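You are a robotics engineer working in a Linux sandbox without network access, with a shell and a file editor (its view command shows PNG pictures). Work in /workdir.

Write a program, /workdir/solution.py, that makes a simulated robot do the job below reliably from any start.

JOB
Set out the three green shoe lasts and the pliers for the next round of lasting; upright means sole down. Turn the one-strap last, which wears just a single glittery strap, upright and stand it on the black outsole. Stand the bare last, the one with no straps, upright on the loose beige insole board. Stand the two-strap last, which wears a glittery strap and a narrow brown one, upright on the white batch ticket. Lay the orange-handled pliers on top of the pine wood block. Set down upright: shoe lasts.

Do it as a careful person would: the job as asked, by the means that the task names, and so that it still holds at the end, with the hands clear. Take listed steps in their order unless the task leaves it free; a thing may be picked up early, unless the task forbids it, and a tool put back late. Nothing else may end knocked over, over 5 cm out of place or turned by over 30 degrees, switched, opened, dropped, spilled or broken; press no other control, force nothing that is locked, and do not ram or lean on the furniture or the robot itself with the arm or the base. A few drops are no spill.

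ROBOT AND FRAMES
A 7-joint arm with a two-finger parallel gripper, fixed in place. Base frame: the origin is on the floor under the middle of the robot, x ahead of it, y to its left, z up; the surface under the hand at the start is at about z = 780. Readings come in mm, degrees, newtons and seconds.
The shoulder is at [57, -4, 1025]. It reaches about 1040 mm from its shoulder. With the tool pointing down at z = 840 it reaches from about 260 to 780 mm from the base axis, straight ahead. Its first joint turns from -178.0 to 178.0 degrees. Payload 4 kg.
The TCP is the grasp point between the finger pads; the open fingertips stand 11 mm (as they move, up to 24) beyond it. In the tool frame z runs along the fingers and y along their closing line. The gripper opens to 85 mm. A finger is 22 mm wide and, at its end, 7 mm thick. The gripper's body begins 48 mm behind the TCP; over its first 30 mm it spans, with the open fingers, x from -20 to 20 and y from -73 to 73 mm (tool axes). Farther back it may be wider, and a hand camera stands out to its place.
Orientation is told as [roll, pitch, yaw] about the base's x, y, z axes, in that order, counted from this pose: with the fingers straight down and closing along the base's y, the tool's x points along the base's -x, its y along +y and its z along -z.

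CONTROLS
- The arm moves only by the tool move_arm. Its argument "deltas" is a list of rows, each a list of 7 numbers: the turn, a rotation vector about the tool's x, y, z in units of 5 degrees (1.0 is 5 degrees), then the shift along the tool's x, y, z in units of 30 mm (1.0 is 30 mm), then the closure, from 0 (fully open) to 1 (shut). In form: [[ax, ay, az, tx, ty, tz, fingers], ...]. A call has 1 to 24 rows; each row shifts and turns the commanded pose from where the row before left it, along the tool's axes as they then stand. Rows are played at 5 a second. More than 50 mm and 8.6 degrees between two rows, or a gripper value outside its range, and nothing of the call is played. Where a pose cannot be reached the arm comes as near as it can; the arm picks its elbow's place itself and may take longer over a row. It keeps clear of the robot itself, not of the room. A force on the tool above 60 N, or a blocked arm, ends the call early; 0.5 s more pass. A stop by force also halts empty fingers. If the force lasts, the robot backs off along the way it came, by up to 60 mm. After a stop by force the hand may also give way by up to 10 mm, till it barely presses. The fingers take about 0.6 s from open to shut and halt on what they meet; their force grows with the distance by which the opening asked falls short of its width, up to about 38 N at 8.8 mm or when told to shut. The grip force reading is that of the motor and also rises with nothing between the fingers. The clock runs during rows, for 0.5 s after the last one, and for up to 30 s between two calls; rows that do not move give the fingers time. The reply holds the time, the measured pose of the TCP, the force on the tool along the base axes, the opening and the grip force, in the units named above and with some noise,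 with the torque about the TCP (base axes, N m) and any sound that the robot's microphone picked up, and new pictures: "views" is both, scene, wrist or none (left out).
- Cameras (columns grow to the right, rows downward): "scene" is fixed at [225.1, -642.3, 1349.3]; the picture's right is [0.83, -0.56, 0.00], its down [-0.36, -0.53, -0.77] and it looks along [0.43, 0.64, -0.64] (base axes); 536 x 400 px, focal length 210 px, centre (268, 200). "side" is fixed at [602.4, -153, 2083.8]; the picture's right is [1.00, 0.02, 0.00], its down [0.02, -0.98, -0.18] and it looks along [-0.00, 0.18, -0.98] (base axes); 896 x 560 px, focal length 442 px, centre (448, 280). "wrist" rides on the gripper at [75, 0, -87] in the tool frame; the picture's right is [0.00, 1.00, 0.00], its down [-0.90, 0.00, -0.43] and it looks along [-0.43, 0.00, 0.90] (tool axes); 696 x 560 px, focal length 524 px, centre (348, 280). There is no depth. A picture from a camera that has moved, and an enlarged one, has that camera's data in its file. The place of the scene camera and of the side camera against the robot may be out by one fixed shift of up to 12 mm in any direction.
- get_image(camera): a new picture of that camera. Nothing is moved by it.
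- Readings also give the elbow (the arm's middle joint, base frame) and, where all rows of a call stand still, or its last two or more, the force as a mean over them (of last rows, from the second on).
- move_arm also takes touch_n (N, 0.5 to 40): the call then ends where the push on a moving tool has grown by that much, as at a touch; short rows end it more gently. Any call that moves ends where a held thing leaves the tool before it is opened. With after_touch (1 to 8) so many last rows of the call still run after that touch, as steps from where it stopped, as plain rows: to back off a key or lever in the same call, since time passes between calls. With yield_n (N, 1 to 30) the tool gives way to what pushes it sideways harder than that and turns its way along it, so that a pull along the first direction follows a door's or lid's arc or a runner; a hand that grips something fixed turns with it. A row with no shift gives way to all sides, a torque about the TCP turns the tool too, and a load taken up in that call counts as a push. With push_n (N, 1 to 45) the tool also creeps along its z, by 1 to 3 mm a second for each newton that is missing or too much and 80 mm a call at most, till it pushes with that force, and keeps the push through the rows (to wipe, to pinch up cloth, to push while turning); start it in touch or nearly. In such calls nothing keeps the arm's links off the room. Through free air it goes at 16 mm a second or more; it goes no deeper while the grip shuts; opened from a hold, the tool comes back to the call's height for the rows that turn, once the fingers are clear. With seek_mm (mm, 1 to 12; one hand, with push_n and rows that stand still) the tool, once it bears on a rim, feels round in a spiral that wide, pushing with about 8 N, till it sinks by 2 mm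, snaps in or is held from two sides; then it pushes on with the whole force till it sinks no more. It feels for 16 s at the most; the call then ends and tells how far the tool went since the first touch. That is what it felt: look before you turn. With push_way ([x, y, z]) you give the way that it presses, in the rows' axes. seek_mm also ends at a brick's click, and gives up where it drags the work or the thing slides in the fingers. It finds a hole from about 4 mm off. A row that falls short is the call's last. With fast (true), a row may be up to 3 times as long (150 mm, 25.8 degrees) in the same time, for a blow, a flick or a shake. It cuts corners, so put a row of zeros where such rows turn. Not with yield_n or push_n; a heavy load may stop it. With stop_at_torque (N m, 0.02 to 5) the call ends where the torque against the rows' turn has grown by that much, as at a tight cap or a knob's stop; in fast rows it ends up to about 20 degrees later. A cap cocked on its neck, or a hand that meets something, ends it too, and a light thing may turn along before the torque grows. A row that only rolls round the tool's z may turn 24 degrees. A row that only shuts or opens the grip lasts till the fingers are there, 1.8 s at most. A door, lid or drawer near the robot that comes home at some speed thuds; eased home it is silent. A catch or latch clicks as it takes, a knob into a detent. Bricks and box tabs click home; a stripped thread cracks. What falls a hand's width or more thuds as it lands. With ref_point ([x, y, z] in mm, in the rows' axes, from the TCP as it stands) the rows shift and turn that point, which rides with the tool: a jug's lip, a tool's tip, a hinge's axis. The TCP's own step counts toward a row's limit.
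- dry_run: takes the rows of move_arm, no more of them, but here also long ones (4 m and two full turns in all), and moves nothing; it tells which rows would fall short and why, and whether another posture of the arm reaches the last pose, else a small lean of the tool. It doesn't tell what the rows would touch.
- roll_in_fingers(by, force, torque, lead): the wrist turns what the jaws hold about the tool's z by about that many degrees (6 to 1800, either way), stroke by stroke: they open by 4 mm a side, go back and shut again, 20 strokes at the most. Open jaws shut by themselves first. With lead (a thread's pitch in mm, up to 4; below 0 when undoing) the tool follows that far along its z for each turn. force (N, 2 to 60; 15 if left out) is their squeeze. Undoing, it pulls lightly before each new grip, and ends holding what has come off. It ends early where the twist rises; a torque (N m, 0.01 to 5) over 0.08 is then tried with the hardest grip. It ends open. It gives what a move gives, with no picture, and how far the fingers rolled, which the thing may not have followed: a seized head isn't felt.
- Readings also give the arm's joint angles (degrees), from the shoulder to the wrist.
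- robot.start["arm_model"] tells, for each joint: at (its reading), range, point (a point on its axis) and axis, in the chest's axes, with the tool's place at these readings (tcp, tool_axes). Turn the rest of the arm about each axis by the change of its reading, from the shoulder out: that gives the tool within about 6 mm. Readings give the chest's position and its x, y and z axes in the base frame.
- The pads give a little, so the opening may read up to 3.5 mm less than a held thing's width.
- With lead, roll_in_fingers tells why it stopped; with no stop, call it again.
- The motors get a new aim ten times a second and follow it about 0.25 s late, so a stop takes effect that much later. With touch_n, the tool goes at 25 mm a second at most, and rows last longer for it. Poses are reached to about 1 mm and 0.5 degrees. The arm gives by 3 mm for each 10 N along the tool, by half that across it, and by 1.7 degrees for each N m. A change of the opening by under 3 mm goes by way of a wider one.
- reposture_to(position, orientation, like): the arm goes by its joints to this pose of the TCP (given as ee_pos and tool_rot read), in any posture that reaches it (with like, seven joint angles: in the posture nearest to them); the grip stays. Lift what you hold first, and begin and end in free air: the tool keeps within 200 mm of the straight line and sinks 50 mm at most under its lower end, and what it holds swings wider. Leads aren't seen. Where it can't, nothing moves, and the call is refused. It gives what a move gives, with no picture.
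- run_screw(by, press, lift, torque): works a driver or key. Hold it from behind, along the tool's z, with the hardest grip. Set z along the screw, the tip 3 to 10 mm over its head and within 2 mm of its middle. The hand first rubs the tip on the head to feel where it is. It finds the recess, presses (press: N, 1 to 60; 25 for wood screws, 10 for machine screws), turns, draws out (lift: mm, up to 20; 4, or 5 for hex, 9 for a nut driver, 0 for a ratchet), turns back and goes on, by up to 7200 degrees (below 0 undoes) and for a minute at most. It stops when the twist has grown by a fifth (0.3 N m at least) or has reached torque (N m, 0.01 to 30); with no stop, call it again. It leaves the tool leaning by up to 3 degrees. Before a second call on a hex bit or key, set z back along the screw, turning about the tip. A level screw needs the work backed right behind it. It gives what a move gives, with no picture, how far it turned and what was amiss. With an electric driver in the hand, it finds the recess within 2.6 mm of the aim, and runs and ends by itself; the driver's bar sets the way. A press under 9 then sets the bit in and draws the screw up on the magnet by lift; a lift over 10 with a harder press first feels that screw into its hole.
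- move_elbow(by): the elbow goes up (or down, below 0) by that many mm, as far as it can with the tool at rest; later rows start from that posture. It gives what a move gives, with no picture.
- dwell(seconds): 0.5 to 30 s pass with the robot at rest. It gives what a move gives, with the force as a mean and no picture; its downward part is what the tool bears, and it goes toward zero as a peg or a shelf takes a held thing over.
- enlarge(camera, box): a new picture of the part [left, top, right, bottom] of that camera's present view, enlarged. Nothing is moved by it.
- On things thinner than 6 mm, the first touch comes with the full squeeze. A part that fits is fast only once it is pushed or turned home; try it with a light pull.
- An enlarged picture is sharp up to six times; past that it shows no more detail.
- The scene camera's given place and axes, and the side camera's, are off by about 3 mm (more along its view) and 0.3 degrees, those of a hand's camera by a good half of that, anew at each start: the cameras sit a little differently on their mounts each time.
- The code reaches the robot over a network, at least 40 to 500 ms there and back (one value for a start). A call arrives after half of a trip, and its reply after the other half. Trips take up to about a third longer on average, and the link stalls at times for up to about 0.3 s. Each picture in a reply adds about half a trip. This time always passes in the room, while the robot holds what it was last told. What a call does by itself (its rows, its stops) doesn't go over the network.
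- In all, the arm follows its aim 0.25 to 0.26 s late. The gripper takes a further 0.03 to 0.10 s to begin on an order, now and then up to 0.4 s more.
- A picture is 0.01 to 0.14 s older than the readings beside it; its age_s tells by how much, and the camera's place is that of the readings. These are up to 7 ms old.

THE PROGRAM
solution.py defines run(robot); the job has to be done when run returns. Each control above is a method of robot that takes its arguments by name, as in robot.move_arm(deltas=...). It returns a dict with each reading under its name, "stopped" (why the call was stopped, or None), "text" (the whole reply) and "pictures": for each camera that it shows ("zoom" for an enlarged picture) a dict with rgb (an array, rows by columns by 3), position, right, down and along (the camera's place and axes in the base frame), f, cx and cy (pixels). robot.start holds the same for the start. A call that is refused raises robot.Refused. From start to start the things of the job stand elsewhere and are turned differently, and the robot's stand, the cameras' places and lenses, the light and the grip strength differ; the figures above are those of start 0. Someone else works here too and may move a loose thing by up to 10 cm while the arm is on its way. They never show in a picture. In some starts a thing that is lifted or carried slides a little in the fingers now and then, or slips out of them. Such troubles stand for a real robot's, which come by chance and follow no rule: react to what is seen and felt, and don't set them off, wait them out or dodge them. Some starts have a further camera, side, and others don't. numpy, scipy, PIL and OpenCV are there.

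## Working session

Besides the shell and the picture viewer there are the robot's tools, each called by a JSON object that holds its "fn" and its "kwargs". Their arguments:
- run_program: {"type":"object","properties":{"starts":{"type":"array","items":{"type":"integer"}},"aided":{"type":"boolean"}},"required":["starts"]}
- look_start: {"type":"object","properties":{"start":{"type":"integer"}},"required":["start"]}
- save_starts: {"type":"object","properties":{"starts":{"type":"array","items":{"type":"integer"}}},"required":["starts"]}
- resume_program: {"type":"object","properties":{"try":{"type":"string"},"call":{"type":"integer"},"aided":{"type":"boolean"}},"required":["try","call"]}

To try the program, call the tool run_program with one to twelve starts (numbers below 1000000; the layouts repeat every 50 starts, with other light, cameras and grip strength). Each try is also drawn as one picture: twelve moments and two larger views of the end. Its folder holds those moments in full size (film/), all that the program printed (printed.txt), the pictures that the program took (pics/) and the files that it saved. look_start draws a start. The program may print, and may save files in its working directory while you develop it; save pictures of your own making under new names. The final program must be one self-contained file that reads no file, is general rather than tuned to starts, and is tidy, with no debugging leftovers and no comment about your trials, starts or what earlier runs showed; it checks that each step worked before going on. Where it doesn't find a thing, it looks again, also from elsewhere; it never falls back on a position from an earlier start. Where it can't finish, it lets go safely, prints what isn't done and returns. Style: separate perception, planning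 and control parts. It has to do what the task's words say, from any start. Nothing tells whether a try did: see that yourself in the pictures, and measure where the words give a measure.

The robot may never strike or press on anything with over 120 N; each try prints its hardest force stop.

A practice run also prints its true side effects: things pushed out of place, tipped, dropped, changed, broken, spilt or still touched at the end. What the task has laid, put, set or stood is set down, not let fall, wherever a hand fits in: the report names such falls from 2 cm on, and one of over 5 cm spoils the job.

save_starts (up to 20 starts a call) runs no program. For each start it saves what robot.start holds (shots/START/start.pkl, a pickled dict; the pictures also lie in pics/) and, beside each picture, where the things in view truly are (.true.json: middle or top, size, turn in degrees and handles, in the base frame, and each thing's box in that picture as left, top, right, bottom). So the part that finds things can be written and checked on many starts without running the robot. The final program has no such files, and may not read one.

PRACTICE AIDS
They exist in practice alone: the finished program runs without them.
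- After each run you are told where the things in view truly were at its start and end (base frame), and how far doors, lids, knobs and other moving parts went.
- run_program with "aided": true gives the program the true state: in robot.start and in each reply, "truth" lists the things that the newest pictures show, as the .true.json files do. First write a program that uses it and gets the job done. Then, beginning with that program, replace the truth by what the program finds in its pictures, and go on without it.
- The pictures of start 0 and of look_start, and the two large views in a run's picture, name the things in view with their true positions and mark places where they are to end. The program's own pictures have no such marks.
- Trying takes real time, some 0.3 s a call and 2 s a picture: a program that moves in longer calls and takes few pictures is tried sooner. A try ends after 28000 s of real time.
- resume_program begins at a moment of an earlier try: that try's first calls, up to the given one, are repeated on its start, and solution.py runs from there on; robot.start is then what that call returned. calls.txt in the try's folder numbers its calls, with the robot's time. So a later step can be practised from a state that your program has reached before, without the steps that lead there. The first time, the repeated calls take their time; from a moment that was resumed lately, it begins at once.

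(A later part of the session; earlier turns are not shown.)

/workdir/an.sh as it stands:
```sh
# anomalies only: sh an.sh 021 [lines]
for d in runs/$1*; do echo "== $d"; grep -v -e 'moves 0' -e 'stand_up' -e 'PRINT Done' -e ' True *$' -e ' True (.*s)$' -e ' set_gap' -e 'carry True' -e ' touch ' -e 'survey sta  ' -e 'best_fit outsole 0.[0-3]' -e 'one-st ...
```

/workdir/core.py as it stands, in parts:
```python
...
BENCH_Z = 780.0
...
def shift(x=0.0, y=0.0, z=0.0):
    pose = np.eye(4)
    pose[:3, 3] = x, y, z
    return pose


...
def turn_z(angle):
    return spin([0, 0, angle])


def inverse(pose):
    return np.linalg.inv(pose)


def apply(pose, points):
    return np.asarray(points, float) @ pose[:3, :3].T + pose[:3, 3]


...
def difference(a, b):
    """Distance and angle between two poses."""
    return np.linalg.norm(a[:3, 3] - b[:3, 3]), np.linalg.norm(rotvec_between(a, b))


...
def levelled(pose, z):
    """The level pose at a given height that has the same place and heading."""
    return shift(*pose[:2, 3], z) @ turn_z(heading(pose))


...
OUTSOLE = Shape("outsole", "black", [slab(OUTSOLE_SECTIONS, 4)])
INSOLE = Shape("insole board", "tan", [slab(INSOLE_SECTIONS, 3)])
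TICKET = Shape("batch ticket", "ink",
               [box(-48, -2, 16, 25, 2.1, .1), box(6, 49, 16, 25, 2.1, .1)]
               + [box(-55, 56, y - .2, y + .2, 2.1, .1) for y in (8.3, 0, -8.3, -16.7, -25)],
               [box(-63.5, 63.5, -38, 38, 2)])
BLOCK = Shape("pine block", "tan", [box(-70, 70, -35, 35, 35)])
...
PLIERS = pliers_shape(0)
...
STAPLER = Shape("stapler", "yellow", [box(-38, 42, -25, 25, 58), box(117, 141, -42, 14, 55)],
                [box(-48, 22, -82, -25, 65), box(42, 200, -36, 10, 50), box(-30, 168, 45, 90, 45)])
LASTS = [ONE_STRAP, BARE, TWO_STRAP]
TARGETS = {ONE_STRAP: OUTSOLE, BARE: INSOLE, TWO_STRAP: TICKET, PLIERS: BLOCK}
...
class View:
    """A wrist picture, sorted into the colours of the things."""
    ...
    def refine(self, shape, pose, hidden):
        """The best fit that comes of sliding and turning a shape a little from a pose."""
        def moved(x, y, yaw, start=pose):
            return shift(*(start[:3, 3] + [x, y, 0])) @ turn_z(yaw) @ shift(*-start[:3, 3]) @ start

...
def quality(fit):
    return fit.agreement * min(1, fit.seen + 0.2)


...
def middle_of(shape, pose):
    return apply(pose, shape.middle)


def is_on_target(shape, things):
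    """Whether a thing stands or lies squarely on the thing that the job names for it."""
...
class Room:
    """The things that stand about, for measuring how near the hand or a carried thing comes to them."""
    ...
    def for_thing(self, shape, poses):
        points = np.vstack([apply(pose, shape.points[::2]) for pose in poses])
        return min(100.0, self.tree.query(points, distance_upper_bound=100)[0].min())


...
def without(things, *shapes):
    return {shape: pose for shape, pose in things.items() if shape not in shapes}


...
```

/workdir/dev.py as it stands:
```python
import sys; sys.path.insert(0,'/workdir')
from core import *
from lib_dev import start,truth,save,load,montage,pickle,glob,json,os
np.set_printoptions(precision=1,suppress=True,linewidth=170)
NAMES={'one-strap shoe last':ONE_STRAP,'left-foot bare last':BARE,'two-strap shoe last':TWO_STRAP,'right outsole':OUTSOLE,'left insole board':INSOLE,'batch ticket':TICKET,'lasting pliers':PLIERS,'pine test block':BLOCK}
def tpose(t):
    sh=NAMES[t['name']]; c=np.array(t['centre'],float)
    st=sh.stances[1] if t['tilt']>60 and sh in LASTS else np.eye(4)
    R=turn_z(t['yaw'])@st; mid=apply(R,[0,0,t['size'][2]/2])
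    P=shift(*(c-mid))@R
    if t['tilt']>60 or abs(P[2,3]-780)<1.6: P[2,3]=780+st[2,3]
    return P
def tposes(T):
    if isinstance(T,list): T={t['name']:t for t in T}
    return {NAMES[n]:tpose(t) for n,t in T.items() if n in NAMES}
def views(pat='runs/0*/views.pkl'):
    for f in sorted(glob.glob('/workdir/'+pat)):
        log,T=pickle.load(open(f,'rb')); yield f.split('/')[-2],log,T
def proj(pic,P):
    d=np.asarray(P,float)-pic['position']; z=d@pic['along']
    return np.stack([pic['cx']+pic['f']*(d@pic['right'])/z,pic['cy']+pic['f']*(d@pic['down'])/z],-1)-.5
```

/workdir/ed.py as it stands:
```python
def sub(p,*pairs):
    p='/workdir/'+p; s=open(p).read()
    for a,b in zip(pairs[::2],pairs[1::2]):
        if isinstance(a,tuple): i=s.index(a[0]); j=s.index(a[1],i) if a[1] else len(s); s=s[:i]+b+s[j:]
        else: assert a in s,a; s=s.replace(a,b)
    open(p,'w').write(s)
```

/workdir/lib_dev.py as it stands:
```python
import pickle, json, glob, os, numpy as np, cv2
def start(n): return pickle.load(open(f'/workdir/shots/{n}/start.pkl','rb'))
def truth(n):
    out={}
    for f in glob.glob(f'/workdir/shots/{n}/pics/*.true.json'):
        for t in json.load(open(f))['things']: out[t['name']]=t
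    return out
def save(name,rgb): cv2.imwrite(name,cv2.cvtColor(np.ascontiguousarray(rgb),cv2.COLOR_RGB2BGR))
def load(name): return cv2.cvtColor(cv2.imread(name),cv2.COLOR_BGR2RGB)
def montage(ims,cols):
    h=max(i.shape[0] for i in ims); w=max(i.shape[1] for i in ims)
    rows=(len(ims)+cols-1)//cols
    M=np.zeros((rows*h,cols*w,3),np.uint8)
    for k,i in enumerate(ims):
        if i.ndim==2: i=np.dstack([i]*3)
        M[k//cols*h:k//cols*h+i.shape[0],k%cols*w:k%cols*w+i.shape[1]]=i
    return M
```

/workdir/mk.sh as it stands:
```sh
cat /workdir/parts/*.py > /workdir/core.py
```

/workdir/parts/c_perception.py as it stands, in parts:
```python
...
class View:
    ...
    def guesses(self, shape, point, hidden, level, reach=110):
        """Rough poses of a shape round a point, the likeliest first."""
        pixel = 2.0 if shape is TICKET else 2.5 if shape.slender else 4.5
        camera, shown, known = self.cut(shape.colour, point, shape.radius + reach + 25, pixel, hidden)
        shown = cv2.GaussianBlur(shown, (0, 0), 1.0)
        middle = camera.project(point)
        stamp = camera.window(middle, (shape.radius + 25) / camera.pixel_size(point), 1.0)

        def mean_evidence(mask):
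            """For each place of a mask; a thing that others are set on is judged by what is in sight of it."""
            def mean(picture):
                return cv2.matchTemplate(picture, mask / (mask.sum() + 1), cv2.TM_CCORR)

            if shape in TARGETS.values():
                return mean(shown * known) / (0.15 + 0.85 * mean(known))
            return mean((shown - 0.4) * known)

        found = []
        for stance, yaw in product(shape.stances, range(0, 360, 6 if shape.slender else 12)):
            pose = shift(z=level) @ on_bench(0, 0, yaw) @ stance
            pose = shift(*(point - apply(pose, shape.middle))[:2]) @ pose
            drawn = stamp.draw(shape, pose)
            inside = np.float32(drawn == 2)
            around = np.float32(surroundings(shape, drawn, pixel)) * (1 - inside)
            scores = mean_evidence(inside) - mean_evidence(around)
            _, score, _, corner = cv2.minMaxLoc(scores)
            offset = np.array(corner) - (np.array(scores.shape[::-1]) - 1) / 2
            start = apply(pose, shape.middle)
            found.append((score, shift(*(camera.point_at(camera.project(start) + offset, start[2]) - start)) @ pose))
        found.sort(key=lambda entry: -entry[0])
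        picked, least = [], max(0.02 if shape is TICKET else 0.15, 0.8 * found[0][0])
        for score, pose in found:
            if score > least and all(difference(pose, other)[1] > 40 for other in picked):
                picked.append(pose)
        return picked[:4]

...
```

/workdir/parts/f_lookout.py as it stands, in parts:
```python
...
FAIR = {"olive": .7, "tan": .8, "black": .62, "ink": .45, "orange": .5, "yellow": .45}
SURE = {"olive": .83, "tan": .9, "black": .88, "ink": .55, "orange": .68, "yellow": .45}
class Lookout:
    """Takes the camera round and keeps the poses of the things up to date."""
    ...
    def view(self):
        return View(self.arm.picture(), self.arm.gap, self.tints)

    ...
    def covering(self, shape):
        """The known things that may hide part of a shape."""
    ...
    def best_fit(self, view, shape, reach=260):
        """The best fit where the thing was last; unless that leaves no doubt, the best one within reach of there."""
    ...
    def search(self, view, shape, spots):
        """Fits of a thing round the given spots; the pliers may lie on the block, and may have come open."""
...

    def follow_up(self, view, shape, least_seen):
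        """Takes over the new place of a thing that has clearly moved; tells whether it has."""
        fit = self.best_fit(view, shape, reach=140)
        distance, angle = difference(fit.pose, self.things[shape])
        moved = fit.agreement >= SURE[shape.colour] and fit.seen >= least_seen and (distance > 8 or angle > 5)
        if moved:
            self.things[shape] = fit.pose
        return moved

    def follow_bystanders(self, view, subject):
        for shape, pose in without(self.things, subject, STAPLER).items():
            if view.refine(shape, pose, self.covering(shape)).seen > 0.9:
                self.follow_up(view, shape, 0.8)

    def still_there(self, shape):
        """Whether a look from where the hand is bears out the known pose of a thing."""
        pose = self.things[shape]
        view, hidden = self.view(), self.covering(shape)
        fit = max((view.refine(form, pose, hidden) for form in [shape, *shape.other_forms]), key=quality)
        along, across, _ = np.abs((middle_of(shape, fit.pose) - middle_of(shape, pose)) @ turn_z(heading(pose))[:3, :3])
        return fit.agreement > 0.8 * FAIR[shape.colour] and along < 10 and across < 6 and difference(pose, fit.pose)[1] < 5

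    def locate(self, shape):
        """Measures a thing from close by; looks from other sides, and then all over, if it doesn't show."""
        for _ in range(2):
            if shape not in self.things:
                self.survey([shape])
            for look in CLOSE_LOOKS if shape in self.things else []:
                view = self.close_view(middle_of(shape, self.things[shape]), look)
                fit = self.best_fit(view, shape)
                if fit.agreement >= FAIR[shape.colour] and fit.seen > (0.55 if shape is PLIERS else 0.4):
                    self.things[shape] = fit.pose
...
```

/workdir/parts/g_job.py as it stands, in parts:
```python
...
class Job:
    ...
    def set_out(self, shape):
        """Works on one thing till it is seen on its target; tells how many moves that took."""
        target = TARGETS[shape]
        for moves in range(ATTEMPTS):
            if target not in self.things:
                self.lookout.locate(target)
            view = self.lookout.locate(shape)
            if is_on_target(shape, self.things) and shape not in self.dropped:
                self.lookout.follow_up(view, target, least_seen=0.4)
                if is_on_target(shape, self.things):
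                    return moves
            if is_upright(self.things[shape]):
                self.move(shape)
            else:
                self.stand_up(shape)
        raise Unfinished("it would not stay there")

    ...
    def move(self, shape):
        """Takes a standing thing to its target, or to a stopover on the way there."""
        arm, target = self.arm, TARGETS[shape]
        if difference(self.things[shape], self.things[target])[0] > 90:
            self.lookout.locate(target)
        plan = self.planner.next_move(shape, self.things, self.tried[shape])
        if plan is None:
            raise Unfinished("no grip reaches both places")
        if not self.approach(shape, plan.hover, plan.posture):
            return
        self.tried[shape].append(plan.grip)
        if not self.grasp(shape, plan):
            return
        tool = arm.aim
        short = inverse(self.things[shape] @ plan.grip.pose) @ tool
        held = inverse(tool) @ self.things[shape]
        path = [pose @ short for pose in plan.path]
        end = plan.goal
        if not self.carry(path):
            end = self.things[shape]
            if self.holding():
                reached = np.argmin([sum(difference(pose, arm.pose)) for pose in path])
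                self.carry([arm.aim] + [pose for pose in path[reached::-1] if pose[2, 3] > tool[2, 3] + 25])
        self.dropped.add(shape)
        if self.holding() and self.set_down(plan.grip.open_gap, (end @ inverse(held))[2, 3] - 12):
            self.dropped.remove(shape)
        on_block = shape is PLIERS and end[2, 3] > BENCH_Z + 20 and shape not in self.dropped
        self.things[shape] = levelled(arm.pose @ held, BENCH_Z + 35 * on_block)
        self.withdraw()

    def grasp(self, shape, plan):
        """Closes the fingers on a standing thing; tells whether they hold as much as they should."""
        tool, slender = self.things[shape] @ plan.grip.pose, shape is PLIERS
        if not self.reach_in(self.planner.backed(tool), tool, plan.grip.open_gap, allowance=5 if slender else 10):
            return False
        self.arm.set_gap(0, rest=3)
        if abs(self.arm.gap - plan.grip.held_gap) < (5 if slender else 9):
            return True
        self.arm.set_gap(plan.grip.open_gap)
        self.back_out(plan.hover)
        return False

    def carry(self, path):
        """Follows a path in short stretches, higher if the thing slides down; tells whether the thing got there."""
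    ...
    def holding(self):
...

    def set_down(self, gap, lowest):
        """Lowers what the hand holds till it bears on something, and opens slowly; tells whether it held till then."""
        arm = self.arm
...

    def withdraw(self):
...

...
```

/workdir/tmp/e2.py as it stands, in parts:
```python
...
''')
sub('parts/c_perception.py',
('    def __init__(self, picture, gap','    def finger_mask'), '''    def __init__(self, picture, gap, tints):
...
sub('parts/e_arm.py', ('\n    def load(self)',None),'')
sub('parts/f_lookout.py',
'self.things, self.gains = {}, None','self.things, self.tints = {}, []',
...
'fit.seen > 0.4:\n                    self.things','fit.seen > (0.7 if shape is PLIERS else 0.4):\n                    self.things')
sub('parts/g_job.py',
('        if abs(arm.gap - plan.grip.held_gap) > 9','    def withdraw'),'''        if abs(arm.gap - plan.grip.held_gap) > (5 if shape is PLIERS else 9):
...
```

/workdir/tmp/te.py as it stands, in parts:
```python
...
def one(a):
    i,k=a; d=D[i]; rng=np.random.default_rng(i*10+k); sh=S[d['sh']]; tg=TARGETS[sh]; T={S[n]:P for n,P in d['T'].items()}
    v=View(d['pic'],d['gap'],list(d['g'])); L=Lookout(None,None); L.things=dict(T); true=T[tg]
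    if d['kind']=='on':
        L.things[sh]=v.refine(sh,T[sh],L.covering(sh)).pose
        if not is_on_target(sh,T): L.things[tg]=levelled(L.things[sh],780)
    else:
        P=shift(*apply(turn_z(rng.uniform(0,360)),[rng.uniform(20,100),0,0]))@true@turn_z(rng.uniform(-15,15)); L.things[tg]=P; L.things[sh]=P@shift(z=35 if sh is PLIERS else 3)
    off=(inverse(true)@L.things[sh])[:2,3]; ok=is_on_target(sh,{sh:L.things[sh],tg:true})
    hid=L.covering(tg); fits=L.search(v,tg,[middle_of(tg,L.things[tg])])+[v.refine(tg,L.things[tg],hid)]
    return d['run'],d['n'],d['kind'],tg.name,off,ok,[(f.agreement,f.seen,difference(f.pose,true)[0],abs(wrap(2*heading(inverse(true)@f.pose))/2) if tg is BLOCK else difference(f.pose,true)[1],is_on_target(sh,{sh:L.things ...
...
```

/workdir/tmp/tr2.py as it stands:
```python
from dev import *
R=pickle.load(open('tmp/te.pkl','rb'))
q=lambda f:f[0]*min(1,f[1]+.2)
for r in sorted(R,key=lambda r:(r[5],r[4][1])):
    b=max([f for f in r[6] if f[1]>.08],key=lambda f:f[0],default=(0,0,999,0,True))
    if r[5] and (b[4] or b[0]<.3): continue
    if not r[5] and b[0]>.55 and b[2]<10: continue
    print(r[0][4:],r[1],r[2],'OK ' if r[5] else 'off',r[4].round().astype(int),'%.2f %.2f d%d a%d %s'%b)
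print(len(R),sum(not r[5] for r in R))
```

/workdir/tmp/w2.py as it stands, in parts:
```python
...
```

```bash
cd /workdir; sed -i 's/+\[v.refine(tg,L.things\[tg\],hid)\]/+[v.refine(tg,true if len(sys.argv)>2 else L.things[tg],hid)]/' tmp/te.py; ./py tmp/te.py two truth; cat > tmp/tr3.py <<'EOF'
from dev import *
R=pickle.load(open('tmp/te.pkl','rb'))
print([(r[4].round().astype(int).tolist(),'%.2f %.2f'%r[6][-1][:2]) for r in sorted(R,key=lambda r:r[4][1]) if not r[5] and r[4][1]>25])
EOF
./py tmp/tr3.py
```

```text
[([29, 29], '0.79 0.23'), ([-56, 30], '0.78 0.03'), ([-87, 31], '0.66 0.36'), ([-18, 31], '0.71 0.17'), ([-60, 32], '0.00 0.00'), ([17, 32], '0.74 0.24'), ([-58, 35], '0.79 0.21'), ([13, 37], '0.78 0.27'), ([-43, 37], '0.76 0.12'), ([20, 37], '0.74 0.30'), ([31, 37], '0.77 0.37'), ([-11, 38], '0.79 0.24'), ([51, 40], '0.73 0.24'), ([-5, 40], '0.75 0.27'), ([41, 40], '0.79 0.30'), ([-89, 40], '0.68 0.71'), ([14, 44], '0.72 0.43'), ([71, 44], '0.66 0.43'), ([39, 44], '0.73 0.36'), ([-58, 44], '0.79 0.33'), ([-36, 46], '0.66 0.20'), ([65, 47], '0.61 0.67'), ([-9, 48], '0.73 0.38'), ([34, 48], '0.67 0.72'), ([36, 50], '0.73 0.43'), ([76, 53], '0.68 0.76'), ([-74, 55], '0.67 0.32'), ([-17, 55], '0.65 0.49'), ([-41, 60], '0.66 0.90'), ([14, 64], '0.62 0.67'), ([14, 65], '0.62 0.70'), ([-57, 65], '0.66 1.00'), ([-68, 69], '0.67 1.00'), ([-1, 74], '0.68 1.00'), ([18, 76], '0.55 1.00'), ([56, 77], '0.55 1.00'), ([31, 77], '0.66 1.00'), ([-32, 79], '0.67 0.87'), ([-54, 83], '0.67 1.00'), ([-14, 85], '0.64 1.00'), ([16, 91], '0.66 1.00'), ([13, 97], '0.64 1.00')]
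```

```bash
cd /workdir; cp parts/c_perception.py tmp/c_bak.py; cat > tmp/e.py <<'EOF'
from ed import sub
sub('parts/c_perception.py',
'''        pixel = 2.0 if shape is TICKET else 2.5 if shape.slender else 4.5
''','''        pixel, blur, step = (1.4, 0.4, 3) if shape is TICKET else (2.5, 1, 6) if shape.slender else (4.5, 1, 12)
''',
'(0, 0), 1.0)\n        middle = camera','(0, 0), blur)\n        middle = camera',
'range(0, 360, 6 if shape.slender else 12)','range(0, 360, step)',
'''        picked, least = [], max(0.02 if shape is TICKET else 0.15, 0.8 * found[0][0])
''','''        picked, least = [], max(0.1 if shape is TICKET else 0.15, 0.8 * found[0][0])
''')
EOF
PYTHONPATH=. python tmp/e.py; time ./py tmp/te.py two; ./py tmp/tr2.py
```

```text
start0 21 free off [-34 -28] 0.52 0.22 d0 a0 False
start1025 88 free off [  1 -22] 0.55 0.29 d0 a0 False
start28 17 free off [-82 -18] 0.00 0.00 d999 a0 True
start0 21 free off [41 -4] 0.00 0.00 d999 a0 True
start68 88 free off [-40  -3] 0.00 0.00 d999 a0 True
start7 93 free off [-44  -2] 0.00 0.00 d999 a0 True
start4 24 free off [52 -1] 0.32 0.08 d36 a29 True
start26 80 free off [-79  -1] 0.00 0.00 d999 a0 True
start2 18 free off [-39   0] 0.16 1.00 d134 a1 False
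start5 83 free off [41  1] 0.55 0.08 d94 a28 False
start11 74 free off [68  2] 0.00 0.00 d999 a0 True
start1025 88 free off [39  2] 0.25 0.32 d18 a165 True
start2 18 free off [-15  23] 0.17 0.82 d166 a174 False
start20 101 free off [-56  30] 0.24 0.21 d18 a152 False
start26 80 free off [18 76] 0.46 1.00 d2 a1 False
start26 80 free off [56 77] 0.55 1.00 d5 a0 False
start3 76 free OK  [  6 -20] 0.54 0.31 d2 a0 False
start5 96 on OK  [  4 -11] 0.38 0.18 d44 a33 False
start5 120 on OK  [  4 -10] 0.39 0.18 d48 a41 False
start3 120 on OK  [9 4] 0.44 0.11 d47 a164 False
start3 92 on OK  [10  4] 0.41 0.11 d53 a152 False
start6 72 free OK  [35 21] 0.80 0.15 d3 a0 False
156 90
real	2m20.587s
user	4m24.986s
sys	0m6.740s
```

```bash
cd /workdir; cat > tmp/e.py <<'EOF'
from ed import sub
sub('parts/f_lookout.py',
('''    def follow_up(self''','''    def still_there'''),'''    def follow_bystanders(self, view, subject):
        """Takes over the new places of other things in full view that have clearly moved."""
        for shape, pose in without(self.things, subject, STAPLER).items():
            if view.refine(shape, pose, self.covering(shape)).seen > 0.9:
                fit = self.best_fit(view, shape, reach=140)
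                distance, angle = difference(fit.pose, pose)
                if fit.agreement >= SURE[shape.colour] and fit.seen > 0.8 and (distance > 8 or angle > 5):
                    self.things[shape] = fit.pose

    def has_strayed(self, view, target):
        """Whether a target that should be under its thing shows beside it; if so, its new place is taken over."""
        pose, hidden = self.things[target], self.covering(target)
        fits = view.search(target, hidden, [middle_of(target, pose)])
        fits += [view.refine(target, pose @ shift(x, y), hidden) for x, y in product((0, -35, 35), repeat=2)]
        clear = (FAIR[target.colour] + SURE[target.colour]) / 2
        fit = max((fit for fit in fits if fit.seen > 0.15 and fit.agreement > clear), key=quality, default=None)
        strayed = fit is not None and np.linalg.norm(middle_of(target, fit.pose) - middle_of(target, pose)) > 12
        if strayed:
            self.things[target] = fit.pose
        return strayed

''')
sub('parts/g_job.py',
'''            if is_on_target(shape, self.things) and shape not in self.dropped:
                self.lookout.follow_up(view, target, least_seen=0.4)
                if is_on_target(shape, self.things):
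                    return moves
''','''            if is_on_target(shape, self.things) and shape not in self.dropped:
                if not self.lookout.has_strayed(view, target) or is_on_target(shape, self.things):
                    return moves
''',
'''        if difference(self.things[shape], self.things[target])[0] > 90:
''','''        if Room({shape: self.things[shape]}).for_thing(target, [self.things[target]]) > 15:
''',
('''        tool = arm.aim
        short =''','''    def grasp('''),'''        tool, start = arm.aim, self.things[shape]
        short, held = inverse(start @ plan.grip.pose) @ tool, inverse(tool) @ start
        path = [pose @ short for pose in plan.path]
        arrived = self.carry(path)
        if arrived and shape is PLIERS:  # unlike a last, they leave their target in sight
            self.things[shape] = arm.pose @ held
            arrived = not self.lookout.has_strayed(self.lookout.view(), target)
        if not arrived and self.holding():
            reached = np.argmin([sum(difference(pose, arm.pose)) for pose in path])
            self.carry([arm.aim] + [pose for pose in path[reached::-1] if pose[2, 3] > tool[2, 3] + 25])
        self.dropped.add(shape)
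        if self.holding() and self.set_down(plan.grip.open_gap, tool[2, 3] - 12):
            self.dropped.remove(shape)
        on_block = shape is PLIERS and arm.pose[2, 3] > BENCH_Z + 40 and shape not in self.dropped
        self.things[shape] = levelled(arm.pose @ held, BENCH_Z + 35 * on_block)
        self.withdraw()

''')
EOF
PYTHONPATH=. python tmp/e.py; cat > tmp/te2.py <<'EOF'
from dev import *
from multiprocessing import Pool
cv2.setNumThreads(1)
S={s.name:s for s in NAMES.values()}
D=pickle.load(open('tmp/td.pkl','rb'))
def one(a):
    i,k=a; d=D[i]; rng=np.random.default_rng(i*10+k); sh=S[d['sh']]; tg=TARGETS[sh]; T={S[n]:P for n,P in d['T'].items()}
    v=View(d['pic'],d['gap'],list(d['g'])); L=Lookout(None,None); L.things=dict(T); true=T[tg]
    if d['kind']=='on':
        L.things[sh]=v.refine(sh,T[sh],L.covering(sh)).pose
        if not is_on_target(sh,T): L.things[tg]=levelled(L.things[sh],780)
    else:
        P=shift(*apply(turn_z(rng.uniform(0,360)),[rng.uniform(20,100),0,0]))@true@turn_z(rng.uniform(-15,15)); L.things[tg]=P; L.things[sh]=P@shift(z=35 if sh is PLIERS else 3)
    off=(inverse(true)@L.things[sh])[:2,3]; ok=is_on_target(sh,{sh:L.things[sh],tg:true})
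    s=L.has_strayed(v,tg)
    return d['run'],d['n'],d['kind'],tg.name,off.round().astype(int).tolist(),ok,s,int(difference(L.things[tg],true)[0])
jobs=[(i,k) for i,d in enumerate(D) for k in range(1 if d['kind']=='on' else 2) if d['sh'][:3] in sys.argv[1]]
with Pool(2) as p: R=p.map(one,jobs)
for tg in (OUTSOLE,INSOLE,TICKET,BLOCK):
    r=[r for r in R if r[3]==tg.name]; print(tg.name,len(r),'false',[x[:2]+x[4:5]+x[7:] for x in r if x[5] and x[6] and x[7]>8],'\n  missed',[x[4] for x in r if not x[5] and not x[6]],'\n  rough',[(x[4],x[7]) for x in r if not x[5] and x[6] and x[7]>8])
EOF
time ./py tmp/te2.py onetwobarpli; grep -h touch runs/033*/log.txt | awk '{print $6,$7,$8,$NF,$(NF-1),$(NF-2)}' | tail -30
```

```text
outsole 104 false [] 
  missed [[24, -2], [-13, 18], [-25, -3], [-20, -4], [-22, -9], [-20, 19], [18, 10]] 
  rough [([9, -18], 14)]
insole board 105 false [] 
  missed [[-21, -14], [-18, -25], [12, 19], [21, 10]] 
  rough [([21, 9], 26)]
batch ticket 104 false [] 
  missed [[41, -4], [-15, 23], [-39, 0], [41, 1], [68, 2], [-75, 13], [52, -1], [-56, 30], [18, 76], [-79, -1], [14, 22]] 
  rough []
pine block 108 false [] 
  missed [] 
  rough []
834.3] [-0.4, -0.4, 0)] 836.0], 117.0,
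823.8] [0.1, 1.3, 1)] 836.0], 613.0,
850.7] [0.1, 0.8, 1)] 833.0], 157.0,
841.4] [0.8, -0.2, 1)] 822.0], -161.0,
833.2] [0.4, 0.2, 0)] 836.0], 242.0,
845.0] [-0.9, -1.2, 0)] 830.0], 725.0,
845.9] [-0.8, -0.8, 2)] 835.0], 601.0,
829.6] [-0.9, -0.4, 1)] 833.0], 408.0,
841.3] [-0.2, 0.2, 1)] 822.0], 362.0,
833.2] [0.5, 0.1, 0)] 836.0], 145.0,
853.5] [0.5, -0.1, 2)] 831.0], 661.0,
846.0] [-0.1, 0.0, 0)] 835.0], 582.0,
849.5] [0.6, -0.5, 1)] 833.0], 183.0,
841.6] [0.1, 0.3, 1)] 822.0], 162.0,
829.3] [-0.3, 0.0, 0)] 836.0], -208.0,
859.5] [-0.4, -0.6, 0)] 834.0], 218.0,
846.2] [-0.7, 0.7, 1)] 833.0], -370.0,
841.0] [1.0, -0.3, 1)] 822.0], -748.0,
833.2] [0.3, 0.5, 0)] 836.0], 140.0,
846.8] [-0.3, -0.5, 1)] 835.0], 451.0,
833.2] [-0.2, 0.6, 0)] 834.0], 172.0,
841.6] [-1.0, -0.2, 3)] 822.0], 161.0,
real	6m52.365s
user	9m45.008s
sys	0m21.945s
```

```bash
cd /workdir; cat > tmp/sv.py <<'EOF'
from dev import *
import time
from multiprocessing import Pool
cv2.setNumThreads(1)
def one(f):
    V=pickle.load(open(f,'rb'))[:7]; g=[]; T={}
    W=[View(v[1]['wrist'],v[3],g) for v in V]
    for v in V: T.update(tposes(v[2]))
    out=f.split('/')[1][9:]+': '; t0=time.process_time()
    for tg,known in ((BLOCK,LASTS),(INSOLE,LASTS),(OUTSOLE,LASTS+[BLOCK,INSOLE,PLIERS]),(TICKET,LASTS+[BLOCK,INSOLE,PLIERS,OUTSOLE])):
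        L=Lookout(None,None); L.things={s:T[s] for s in known if s in T}
        fits=[x for w in W for x in w.search(tg,L.covering(tg))]
        ok=lambda x:difference(x.pose,T[tg])[0]<12 and (tg is BLOCK or difference(x.pose,T[tg])[1]<8)
        out+='%s %.2f/%.2f  '%(tg.name[:3],max([quality(x) for x in fits if ok(x)],default=0),max([quality(x) for x in fits if difference(x.pose,T[tg])[0]>50],default=0))
    return out+'%ds'%(time.process_time()-t0)
with Pool(2) as p:
    for r in p.imap(one,sorted(glob.glob('runs/0[23]*/pictures.pkl'))): print(r,flush=True)
EOF
time ./py tmp/sv.py
```

```text
0: pin 0.97/0.81  ins 0.97/0.75  out 0.95/0.61  bat 0.54/0.25  15s
10: pin 0.97/0.84  ins 0.96/0.72  out 0.97/0.61  bat 0.56/0.14  19s
24: pin 0.76/0.82  ins 0.96/0.59  out 0.96/0.60  bat 0.65/0.28  20s
8: pin 0.00/0.80  ins 0.96/0.73  out 0.95/0.28  bat 0.66/0.25  16s
1: pin 0.95/0.83  ins 0.96/0.70  out 0.98/0.76  bat 0.65/0.28  16s
13: pin 0.96/0.83  ins 0.96/0.70  out 0.88/0.36  bat 0.66/0.00  13s
2: pin 0.96/0.83  ins 0.95/0.62  out 0.95/0.65  bat 0.48/0.26  20s
5: pin 0.94/0.83  ins 0.96/0.63  out 0.95/0.64  bat 0.64/0.19  20s
6: pin 0.97/0.79  ins 0.96/0.65  out 0.98/0.76  bat 0.64/0.28  24s
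7: pin 0.96/0.83  ins 0.96/0.69  out 0.94/0.57  bat 0.58/0.29  24s
9: pin 0.88/0.88  ins 0.96/0.62  out 0.93/0.59  bat 0.66/0.31  24s
11: pin 0.89/0.83  ins 0.96/0.73  out 0.94/0.65  bat 0.64/0.30  27s
15: pin 0.98/0.83  ins 0.97/0.71  out 0.93/0.71  bat 0.63/0.28  24s
18: pin 0.96/0.77  ins 0.94/0.66  out 0.95/0.73  bat 0.63/0.00  18s
3: pin 0.93/0.82  ins 0.94/0.67  out 0.96/0.61  bat 0.67/0.28  24s
4: pin 0.70/0.71  ins 0.93/0.57  out 0.88/0.60  bat 0.49/0.28  23s
12: pin 0.96/0.83  ins 0.96/0.81  out 0.95/0.77  bat 0.65/0.25  27s
20: pin 0.95/0.81  ins 0.96/0.68  out 0.92/0.60  bat 0.69/0.00  25s
22: pin 0.95/0.79  ins 0.95/0.73  out 0.91/0.78  bat 0.68/0.16  25s
26: pin 0.95/0.80  ins 0.95/0.69  out 0.91/0.48  bat 0.67/0.29  41s
28: pin 0.98/0.79  ins 0.95/0.88  out 0.90/0.47  bat 0.53/0.24  25s
57: pin 0.98/0.83  ins 0.96/0.69  out 0.88/0.58  bat 0.51/0.00  27s
68: pin 0.88/0.79  ins 0.95/0.64  out 0.95/0.64  bat 0.69/0.00  26s
71: pin 0.76/0.86  ins 0.96/0.52  out 0.90/0.69  bat 0.63/0.29  34s
1025: pin 0.98/0.80  ins 0.96/0.67  out 0.89/0.76  bat 0.65/0.28  27s
1029: pin 0.97/0.82  ins 0.96/0.80  out 0.92/0.73  bat 0.46/0.27  32s
real	6m12.099s
user	10m35.238s
sys	0m15.414s
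```

```bash
cd /workdir; cp core.py tmp/core_new.py; cp tmp/solution_v1.py core.py; sed "s#sorted(glob.glob('runs/0\[23\]\*/pictures.pkl'))#[glob.glob('runs/0[23]*start%d/pictures.pkl'%n)[0] for n in (24,8,4,71,9,2,1029,22,6,28)]#" tmp/sv.py > tmp/sv2.py; PYTHONPATH=. python tmp/sv2.py; sh mk.sh
```

```text
Traceback (most recent call last):
  File "/workdir/tmp/sv2.py", line 1, in <module>
    from dev import *
  File "/workdir/dev.py", line 2, in <module>
    from core import *
  File "/workdir/core.py", line 10, in <module>
    import cv2
ModuleNotFoundError: No module named 'cv2'
```

```bash
cd /workdir; cp tmp/solution_v1.py core.py; PYTHONPATH=/workdir:$PYTHONPATH python tmp/sv2.py; sh mk.sh
```

```text
24: pin 0.77/0.82  ins 0.96/0.59  out 0.96/0.46  bat 0.66/0.00  14s
8: pin 0.00/0.80  ins 0.96/0.73  out 0.95/0.80  bat 0.64/0.00  13s
4: pin 0.69/0.71  ins 0.93/0.58  out 0.88/0.57  bat 0.49/0.26  13s
71: pin 0.76/0.86  ins 0.96/0.52  out 0.90/0.61  bat 0.62/0.28  15s
9: pin 0.88/0.88  ins 0.96/0.62  out 0.93/0.41  bat 0.68/0.32  16s
2: pin 0.96/0.83  ins 0.95/0.62  out 0.95/0.67  bat 0.42/0.24  14s
1029: pin 0.97/0.82  ins 0.96/0.79  out 0.92/0.73  bat 0.45/0.22  13s
22: pin 0.95/0.79  ins 0.95/0.73  out 0.91/0.78  bat 0.64/0.00  14s
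6: pin 0.97/0.79  ins 0.96/0.65  out 0.98/0.76  bat 0.64/0.00  16s
28: pin 0.98/0.79  ins 0.95/0.88  out 0.89/0.56  bat 0.53/0.00  12s
```

{"fn": "run_program", "kwargs": {"starts": [1027,1025,2001,2005,3002], "aided": true}}

```text
start 1027: the program ran to its end; ended at 503 s after 188 calls; force stops 0; side effects: none; picture: runs/036_start1027/film.png
truly, at the start (base frame, mm): one-strap shoe last middle [766.0, 353.0, 812.0], turned -116.0 degrees; right outsole middle [372.0, 107.0, 782.0], turned -46.0 degrees; left-foot bare last middle [379.0, 643.0, 830.0], turned 163.0 degrees; left insole board middle [132.0, 454.0, 804.0], turned -150.0 degrees; two-strap shoe last middle [578.0, 403.0, 832.0], turned 42.0 degrees; batch ticket middle [555.0, 168.0, 781.0], turned 107.0 degrees; lasting pliers middle [692.0, -30.0, 787.0], turned 24.0 degrees; pine test block middle [801.0, 137.0, 797.0], turned -160.0 degrees
truly, at the end (base frame, mm): one-strap shoe last middle [370.0, 110.0, 836.0], turned -46.0 degrees; right outsole middle [372.0, 107.0, 782.0], turned -46.0 degrees; left-foot bare last middle [128.0, 457.0, 835.0], turned -149.0 degrees; left insole board middle [132.0, 454.0, 804.0], turned -150.0 degrees; two-strap shoe last middle [571.0, 155.0, 833.0], turned 98.0 degrees; batch ticket middle [553.0, 173.0, 781.0], turned 107.0 degrees; lasting pliers middle [795.0, 135.0, 822.0], turned -159.0 degrees; pine test block middle [801.0, 137.0, 797.0], turned -160.0 degrees; pliers handle middle [802.0, 124.0, 821.0], turned to 0.0 degrees (shut 0.0, open 32.0)
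truly, parts that move: pliers handle turns from 0 (shut) to 32 (open) degrees: 1.5 at the start, -0 to 1.5 on the way, 0 at the end; stapler trigger turns from 0 (shut) to 24 (open) degrees: -0 at the start, -0 to -0 on the way, -0 at the end; magazine cover slides from 0 (shut) to 105 (open) mm: 0 at the start, 0 to 0 on the way, 0 at the end; stand pin turns from 0 (shut) to 360 (open) degrees: 0 at the start, 0 to 0 on the way, 0 at the end; stand wing screw turns from 0 (shut) to 180 (open) degrees: 0 at the start, 0 to 0 on the way, 0 at the end
Done: the three lasts and the pliers are set out.

start 1025: the program ran to its end; ended at 416 s after 168 calls; force stops 0; side effects: none; picture: runs/036_start1025/film.png
truly, at the start (base frame, mm): one-strap shoe last middle [696.0, 424.0, 812.0], turned -116.0 degrees; right outsole middle [373.0, 117.0, 782.0], turned -45.0 degrees; left-foot bare last middle [216.0, 735.0, 830.0], turned 155.0 degrees; left insole board middle [5.0, 591.0, 804.0], turned 152.0 degrees; two-strap shoe last middle [451.0, 557.0, 832.0], turned -29.0 degrees; batch ticket middle [455.0, 224.0, 781.0], turned -84.0 degrees; lasting pliers middle [668.0, 53.0, 787.0], turned -64.0 degrees; pine test block middle [751.0, 194.0, 797.0], turned 56.0 degrees
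truly, at the end (base frame, mm): one-strap shoe last middle [373.0, 117.0, 836.0], turned -45.0 degrees; right outsole middle [373.0, 117.0, 782.0], turned -45.0 degrees; left-foot bare last middle [7.0, 594.0, 834.0], turned 152.0 degrees; left insole board middle [5.0, 591.0, 804.0], turned 152.0 degrees; two-strap shoe last middle [454.0, 236.0, 833.0], turned 96.0 degrees; batch ticket middle [457.0, 226.0, 781.0], turned -84.0 degrees; lasting pliers middle [745.0, 188.0, 822.0], turned -124.0 degrees; pine test block middle [751.0, 194.0, 797.0], turned 56.0 degrees; pliers handle middle [758.0, 183.0, 821.0], turned to -0.0 degrees (shut 0.0, open 32.0); air stapler middle [823.0, -176.0, 801.0], turned 144.0 degrees
truly, parts that move: pliers handle turns from 0 (shut) to 32 (open) degrees: 1.5 at the start, -0 to 1.5 on the way, -0 at the end; power switch turns from 0 (shut) to 90 (open) degrees: 90 at the start, 90 to 90 on the way, 90 at the end; stapler trigger turns from 0 (shut) to 24 (open) degrees: -0 at the start, -0 to -0 on the way, -0 at the end; safety foot slides from 0 (shut) to 5 (open) mm: -0 at the start, -0 to -0 on the way, -0 at the end; magazine cover slides from 0 (shut) to 105 (open) mm: 0 at the start, 0 to 0 on the way, 0 at the end; staple carton flap turns from 0 (shut) to 88 (open) degrees: 86 at the start, 86 to 86 on the way, 86 at the end
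Done: the three lasts and the pliers are set out.

start 2001: the program ran to its end; ended at 501 s after 181 calls; force stops 0; side effects: none; picture: runs/036_start2001/film.png
truly, at the start (base frame, mm): one-strap shoe last middle [696.0, 424.0, 812.0], turned -116.0 degrees; right outsole middle [471.0, 145.0, 782.0], turned -137.0 degrees; left-foot bare last middle [347.0, 717.0, 830.0], turned 0.0 degrees; left insole board middle [69.0, 538.0, 804.0], turned -137.0 degrees; two-strap shoe last middle [573.0, 537.0, 832.0], turned 45.0 degrees; batch ticket middle [392.0, 294.0, 781.0], turned -120.0 degrees; lasting pliers middle [543.0, 4.0, 787.0], turned -157.0 degrees; pine test block middle [704.0, -30.0, 797.0], turned -143.0 degrees
truly, at the end (base frame, mm): one-strap shoe last middle [472.0, 143.0, 836.0], turned -136.0 degrees; right outsole middle [471.0, 145.0, 782.0], turned -137.0 degrees; left-foot bare last middle [67.0, 539.0, 834.0], turned -138.0 degrees; left insole board middle [69.0, 538.0, 804.0], turned -137.0 degrees; two-strap shoe last middle [400.0, 301.0, 833.0], turned 60.0 degrees; batch ticket middle [392.0, 295.0, 781.0], turned -120.0 degrees; lasting pliers middle [712.0, -19.0, 822.0], turned 36.0 degrees; pine test block middle [704.0, -30.0, 797.0], turned -143.0 degrees; pliers handle middle [701.0, -10.0, 821.0], turned to 0.0 degrees (shut 0.0, open 32.0); air stapler middle [823.0, -176.0, 801.0], turned 144.0 degrees; stapler trigger middle [844.0, -156.0, 800.0], turned to -0.0 degrees (shut 0.0, open 24.0); air coupler middle [758.0, -273.0, 800.0], turned 144.0 degrees; safety foot middle [912.0, -117.0, 796.0], slid to -0.0 (shut 0.0, open 5.0); magazine cover middle [864.0, -234.0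, 799.0], slid to 0.0 (shut 0.0, open 105.0)
truly, parts that move: pliers handle turns from 0 (shut) to 32 (open) degrees: 1.5 at the start, -0 to 1.5 on the way, 0 at the end; stapler trigger turns from 0 (shut) to 24 (open) degrees: -0 at the start, -0 to -0 on the way, -0 at the end; magazine cover slides from 0 (shut) to 105 (open) mm: 0 at the start, 0 to 0 on the way, 0 at the end; safety foot slides from 0 (shut) to 5 (open) mm: -0 at the start, -0 to -0 on the way, -0 at the end; stand pin turns from 0 (shut) to 360 (open) degrees: 0 at the start, 0 to 0 on the way, 0 at the end; stand wing screw turns from 0 (shut) to 180 (open) degrees: 0 at the start, 0 to 0 on the way, 0 at the end
Done: the three lasts and the pliers are set out.

start 2005: the program ran to its end; ended at 578 s after 197 calls; force stops 0; side effects: insole was pushed out of place; picture: runs/036_start2005/film.png
truly, at the start (base frame, mm): one-strap shoe last middle [792.0, -243.0, 812.0], turned -161.0 degrees; right outsole middle [346.0, -232.0, 782.0], turned -90.0 degrees; left-foot bare last middle [714.0, 169.0, 830.0], turned 123.0 degrees; left insole board middle [422.0, 331.0, 804.0], turned -71.0 degrees; two-strap shoe last middle [742.0, -72.0, 832.0], turned 3.0 degrees; batch ticket middle [471.0, -260.0, 781.0], turned 61.0 degrees; lasting pliers middle [444.0, -480.0, 787.0], turned -137.0 degrees; pine test block middle [621.0, -445.0, 797.0], turned 48.0 degrees
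truly, at the end (base frame, mm): one-strap shoe last middle [344.0, -231.0, 836.0], turned -90.0 degrees; right outsole middle [346.0, -232.0, 782.0], turned -90.0 degrees; left-foot bare last middle [426.0, 297.0, 834.0], turned -113.0 degrees; left insole board middle [425.0, 295.0, 804.0], turned -112.0 degrees; two-strap shoe last middle [471.0, -254.0, 833.0], turned 61.0 degrees; batch ticket middle [472.0, -258.0, 781.0], turned 61.0 degrees; lasting pliers middle [614.0, -449.0, 822.0], turned -162.0 degrees; pine test block middle [621.0, -445.0, 797.0], turned 48.0 degrees; pliers handle middle [621.0, -460.0, 821.0], turned to -0.0 degrees (shut 0.0, open 32.0); air stapler middle [457.0, -756.0, 801.0], turned 99.0 degrees
truly, parts that move: pliers handle turns from 0 (shut) to 32 (open) degrees: 1.5 at the start, -0 to 1.5 on the way, -0 at the end; stapler trigger turns from 0 (shut) to 24 (open) degrees: -0 at the start, -0 to -0 on the way, -0 at the end; magazine cover slides from 0 (shut) to 105 (open) mm: 0 at the start, 0 to 0 on the way, 0 at the end; staple carton flap turns from 0 (shut) to 88 (open) degrees: 86 at the start, 86 to 86 on the way, 86 at the end
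Done: the three lasts and the pliers are set out.

start 3002: the program ran to its end; ended at 613 s after 231 calls; force stops 0; side effects: none; picture: runs/036_start3002/film.png
truly, at the start (base frame, mm): one-strap shoe last middle [731.0, 389.0, 812.0], turned -116.0 degrees; right outsole middle [431.0, 107.0, 782.0], turned 111.0 degrees; left-foot bare last middle [351.0, 602.0, 830.0], turned 117.0 degrees; left insole board middle [184.0, 356.0, 804.0], turned 136.0 degrees; two-strap shoe last middle [517.0, 431.0, 832.0], turned 36.0 degrees; batch ticket middle [584.0, 173.0, 781.0], turned -45.0 degrees; lasting pliers middle [698.0, -26.0, 787.0], turned -102.0 degrees; pine test block middle [892.0, 214.0, 797.0], turned 83.0 degrees; pliers handle middle [713.0, -25.0, 786.0], turned to 1.5 degrees (shut 0.0, open 32.0)
truly, at the end (base frame, mm): one-strap shoe last middle [431.0, 113.0, 836.0], turned 110.0 degrees; right outsole middle [431.0, 107.0, 782.0], turned 111.0 degrees; left-foot bare last middle [184.0, 356.0, 834.0], turned 136.0 degrees; left insole board middle [183.0, 356.0, 804.0], turned 136.0 degrees; two-strap shoe last middle [580.0, 180.0, 833.0], turned 136.0 degrees; batch ticket middle [584.0, 173.0, 781.0], turned -45.0 degrees; lasting pliers middle [887.0, 209.0, 822.0], turned -142.0 degrees; pine test block middle [892.0, 214.0, 797.0], turned 83.0 degrees; pliers handle middle [898.0, 201.0, 821.0], turned to -0.0 degrees (shut 0.0, open 32.0); air stapler middle [858.0, -211.0, 801.0], turned 144.0 degrees; medium heel band middle [1002.0, 385.0, 804.0]
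truly, parts that move: pliers handle turns from 0 (shut) to 32 (open) degrees: 1.5 at the start, -0 to 1.5 on the way, -0 at the end; stapler trigger turns from 0 (shut) to 24 (open) degrees: -0 at the start, -0 to -0 on the way, -0 at the end; safety foot slides from 0 (shut) to 5 (open) mm: -0 at the start, -0 to -0 on the way, -0 at the end; magazine cover slides from 0 (shut) to 105 (open) mm: 0 at the start, 0 to 0 on the way, 0 at the end; staple carton flap turns from 0 (shut) to 88 (open) degrees: 86 at the start, 86 to 86 on the way, 86 at the end
Done: the three lasts and the pliers are set out.
```

```bash
cd /workdir; sh an.sh 036 32
```

```text
== runs/036_start1025
 53 152 FAKE insole board [-22.6 -75]
 84 214 set_out bare last moves 2 (6s)
 88 223 FAKE batch ticket [30.9 64]
118 294 set_out two moves 2 (12s)
122 303 FAKE pine block [-26.9 -17]
159 388 set_out pliers moves 2 (11s)
168 415 END one [0 0 4] y0 t0; bar [ 0 -4  4] y0 t0; two [-10  -2   0] y-180 t0; pli [-8  2 35] y-180 t0;
== runs/036_start1027
 40 131 FAKE outsole [-15.7  23]
 70 209 set_out one moves 3 (17s)
 74 220 FAKE insole board [-62.7  45]
 88 251 locate bare last [203 440 780] y-132 t0 err [ 0.5 -5.2 -5. ] 1 
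105 301 set_out bare last moves 2 (7s)
109 310 FAKE batch ticket [-28.3 -10]
118 332   TRUE batch ticket [555, 168, 781] 107.0 -> [554, 173, 781] 107.0 0
127 348 FAKE pine block [82.2 14]
158 422 best_fit pine block 0.98 seen 1.00 [801 136 780] y21 t0 d8 
178 476 set_out pliers moves 2 (18s)
188 502 END one [-4  1  4] y0 t0; bar [ 2 -5  5] y1 t0; two [-22 -12   0] y-9 t0; pli [ 6  0 35] y1 t0;
== runs/036_start2001
 17  62 FAKE one [-12.1 -14. ]
 23  78 reach_in False 
 25  81 best_fit one 0.92 seen 1.00 [651 447 822] y-116 t103 d56 
 25  81 FAKE one [-35.4 -21]
 35 106 best_fit one 0.92 seen 1.00 [651 447 822] y-116 t103 d83 
 68 193 set_out one moves 4 (14s)
 72 204 FAKE bare last [51.7 37. ]
 79 247 reach_in False 
 83 252 best_fit bare last 0.94 seen 1.00 [347 717 780] y1 t0 d62 
105 304 set_out bare last moves 2 (66s)
110 315 FAKE two [44.9 40]
115 331 reach_in False 
117 335 best_fit two 0.85 seen 1.00 [573 537 780] y45 t0 d60 
134 377 set_out two moves 2 (12s)
138 387 FAKE pliers [-82.9 -22]
148 413 best_fit pliers 0.87 seen 1.00 [543 5 780] y-156 t0 d85 
171 470 set_out pliers moves 2 (11s)
181 500 END one [1 2 4] y1 t0; bar [ 1 -2  4] y-1 t0; two [-9  4  0] y180 t0; pli [-13  -4  35] y179 t0;
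== runs/036_start2005
 20  86 FAKE one [31.3 -8]
 24  96 FAKE bare last [-24.8  -8]
 33 123   TRUE left insole board [422, 331, 804] -71.0 -> [419, 323, 804] -95.0 0
 34 125   TRUE left insole board [419, 323, 804] -95.0 -> [422, 311, 804] -111.0 0
 36 128   TRUE left insole board [422, 311, 804] -112.0 -> [425, 294, 804] -112.0 0
 43 141 best_fit bare last 0.89 seen 1.00 [429 299 780] y-72 t0 d30 
 74 256 set_out bare last moves 3 (45s)
 78 266 FAKE two [-76.2   0]
 83 283 reach_in False 
 85 287 best_fit two 0.73 seen 1.00 [743 -73 780] y3 t0 d77 
102 328 set_out two moves 2 (12s)
106 338 FAKE pliers [-72.3   7]
116 361 best_fit pliers 0.82 seen 1.00 [444 -484 780] y-145 t0 d73 
137 413 set_out pliers moves 2 (10s)
139 417 best_fit one 0.91 seen 1.00 [775 -195 822] y-160 t103 d60 
139 417 FAKE one [-18.7 -10]
145 435 reach_in False 
147 438 best_fit one 0.91 seen 1.00 [774 -195 822] y-161 t103 d43 
181 530 set_out one moves 3 (10s)
197 578 END one [-1 -2  4] y0 t0; bar [-2  0  4] y-1 t0; two [3 3 0] y0 t0; pli [-8  3 35] y150 t0;
== runs/036_start3002
 17  69 FAKE one [-63.2 -10]
 21  80 FAKE bare last [-39.5 -26]
 23  85 approach bare last l12 s0 T False
 25  90 best_fit bare last 0.95 seen 1.00 [353 603 780] y118 t0 d47 
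 41 129 set_out bare last moves 2 (7s)
 45 139 FAKE two [20.3 96]
 47 146 approach two l12 s0 T False
 49 152 best_fit two 0.86 seen 1.00 [518 432 780] y36 t0 d97 
 66 196 set_out two moves 2 (11s)
 70 208 best_fit pine block 0.36 seen 1.00 [893 215 780] y82 t0 d1 
 72 211 best_fit pine block 0.30 seen 1.00 [893 215 780] y81 t0 d1 
 74 215 best_fit pine block 0.40 seen 1.00 [891 215 780] y84 t0 d3 
 76 219 best_fit pine block 0.45 seen 1.00 [892 212 780] y83 t0 d2 
 91 252 survey one err [-67.9 -10.8  10] 5; sta  
 94 264 best_fit pine block 0.56 seen 1.00 [893 215 780] y82 t0 d1 
 96 267 FAKE pliers [-55.3  14]
 98 273 approach pliers l24 s-1 H False
100 277 best_fit pliers 0.79 seen 1.00 [699 -25 780] y-101 t0 d57 
102 284 best_fit pine block 0.62 seen 1.00 [893 215 780] y82 t0 d1 
104 287 best_fit pine block 0.80 seen 1.00 [893 214 780] y82 t0 d1 
106 291 best_fit pine block 0.24 seen 1.00 [893 216 780] y84 t0 d0 
108 295 best_fit pine block 0.22 seen 1.00 [891 213 780] y83 t0 d3 
124 330 survey one err [-67.9 -10.8  10] 5; sta  
127 340 best_fit pine block 0.67 seen 1.00 [893 215 780] y82 t0 d1 
129 343 best_fit pine block 0.37 seen 1.00 [893 215 780] y82 t0 d1 
131 347 best_fit pine block 0.78 seen 1.00 [894 215 780] y83 t0 d1 
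133 351 best_fit pine block 0.21 seen 1.00 [892 213 780] y83 t0 d2 
135 355 best_fit one 0.92 seen 1.00 [687 412 822] y-116 t103 d64 
135 355 FAKE one [-28.8  -6]
137 360 approach one l38 s-70 H False
139 365 best_fit one 0.93 seen 1.00 [687 413 822] y-116 t103 d31 
173 465 set_out one moves 3 (12s)
```

```bash
cd /workdir; sed -n 3,14p runs/036_start2005/log.txt | cut -c1-150; ./py tmp/w2.py 036_start3002:70:tan 036_start3002:72:tan 036_start3002:74:tan 036_start3002:76:tan 036_start3002:106:tan 036_start3002:104:tan
```

```text
 24  96 FAKE bare last [-24.8  -8.7]
 27 108 approach bare last l20 s0 H True
 29 114   touch [747.5, 133.5, 831.7] [0.1, -1.7, 0.3] 85.2 None
 30 116 set_gap 62 F22 
 33 123   TRUE left insole board [422.0, 331.0, 804.0] -71.0 -> [419.0, 323.0, 804.0] -95.0 0
 34 125   TRUE left insole board [419.0, 323.0, 804.0] -95.0 -> [422.0, 311.0, 804.0] -111.0 0
 36 128   TRUE left insole board [422.0, 311.0, 804.0] -112.0 -> [425.0, 294.0, 804.0] -112.0 0
 36 128 carry True gap 60 f-3.2 
 37 130   touch [415.5, 351.6, 844.1] [-0.1, 0.0, -1.6] 60.1 [([430.0, 306.0, 837.0], 4)]
 43 141 best_fit bare last 0.89 seen 1.00 [429 299 780] y-72 t0 d30 
 46 179 approach bare last l20 s0 T True
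 49 187 set_gap 71 F22 
```

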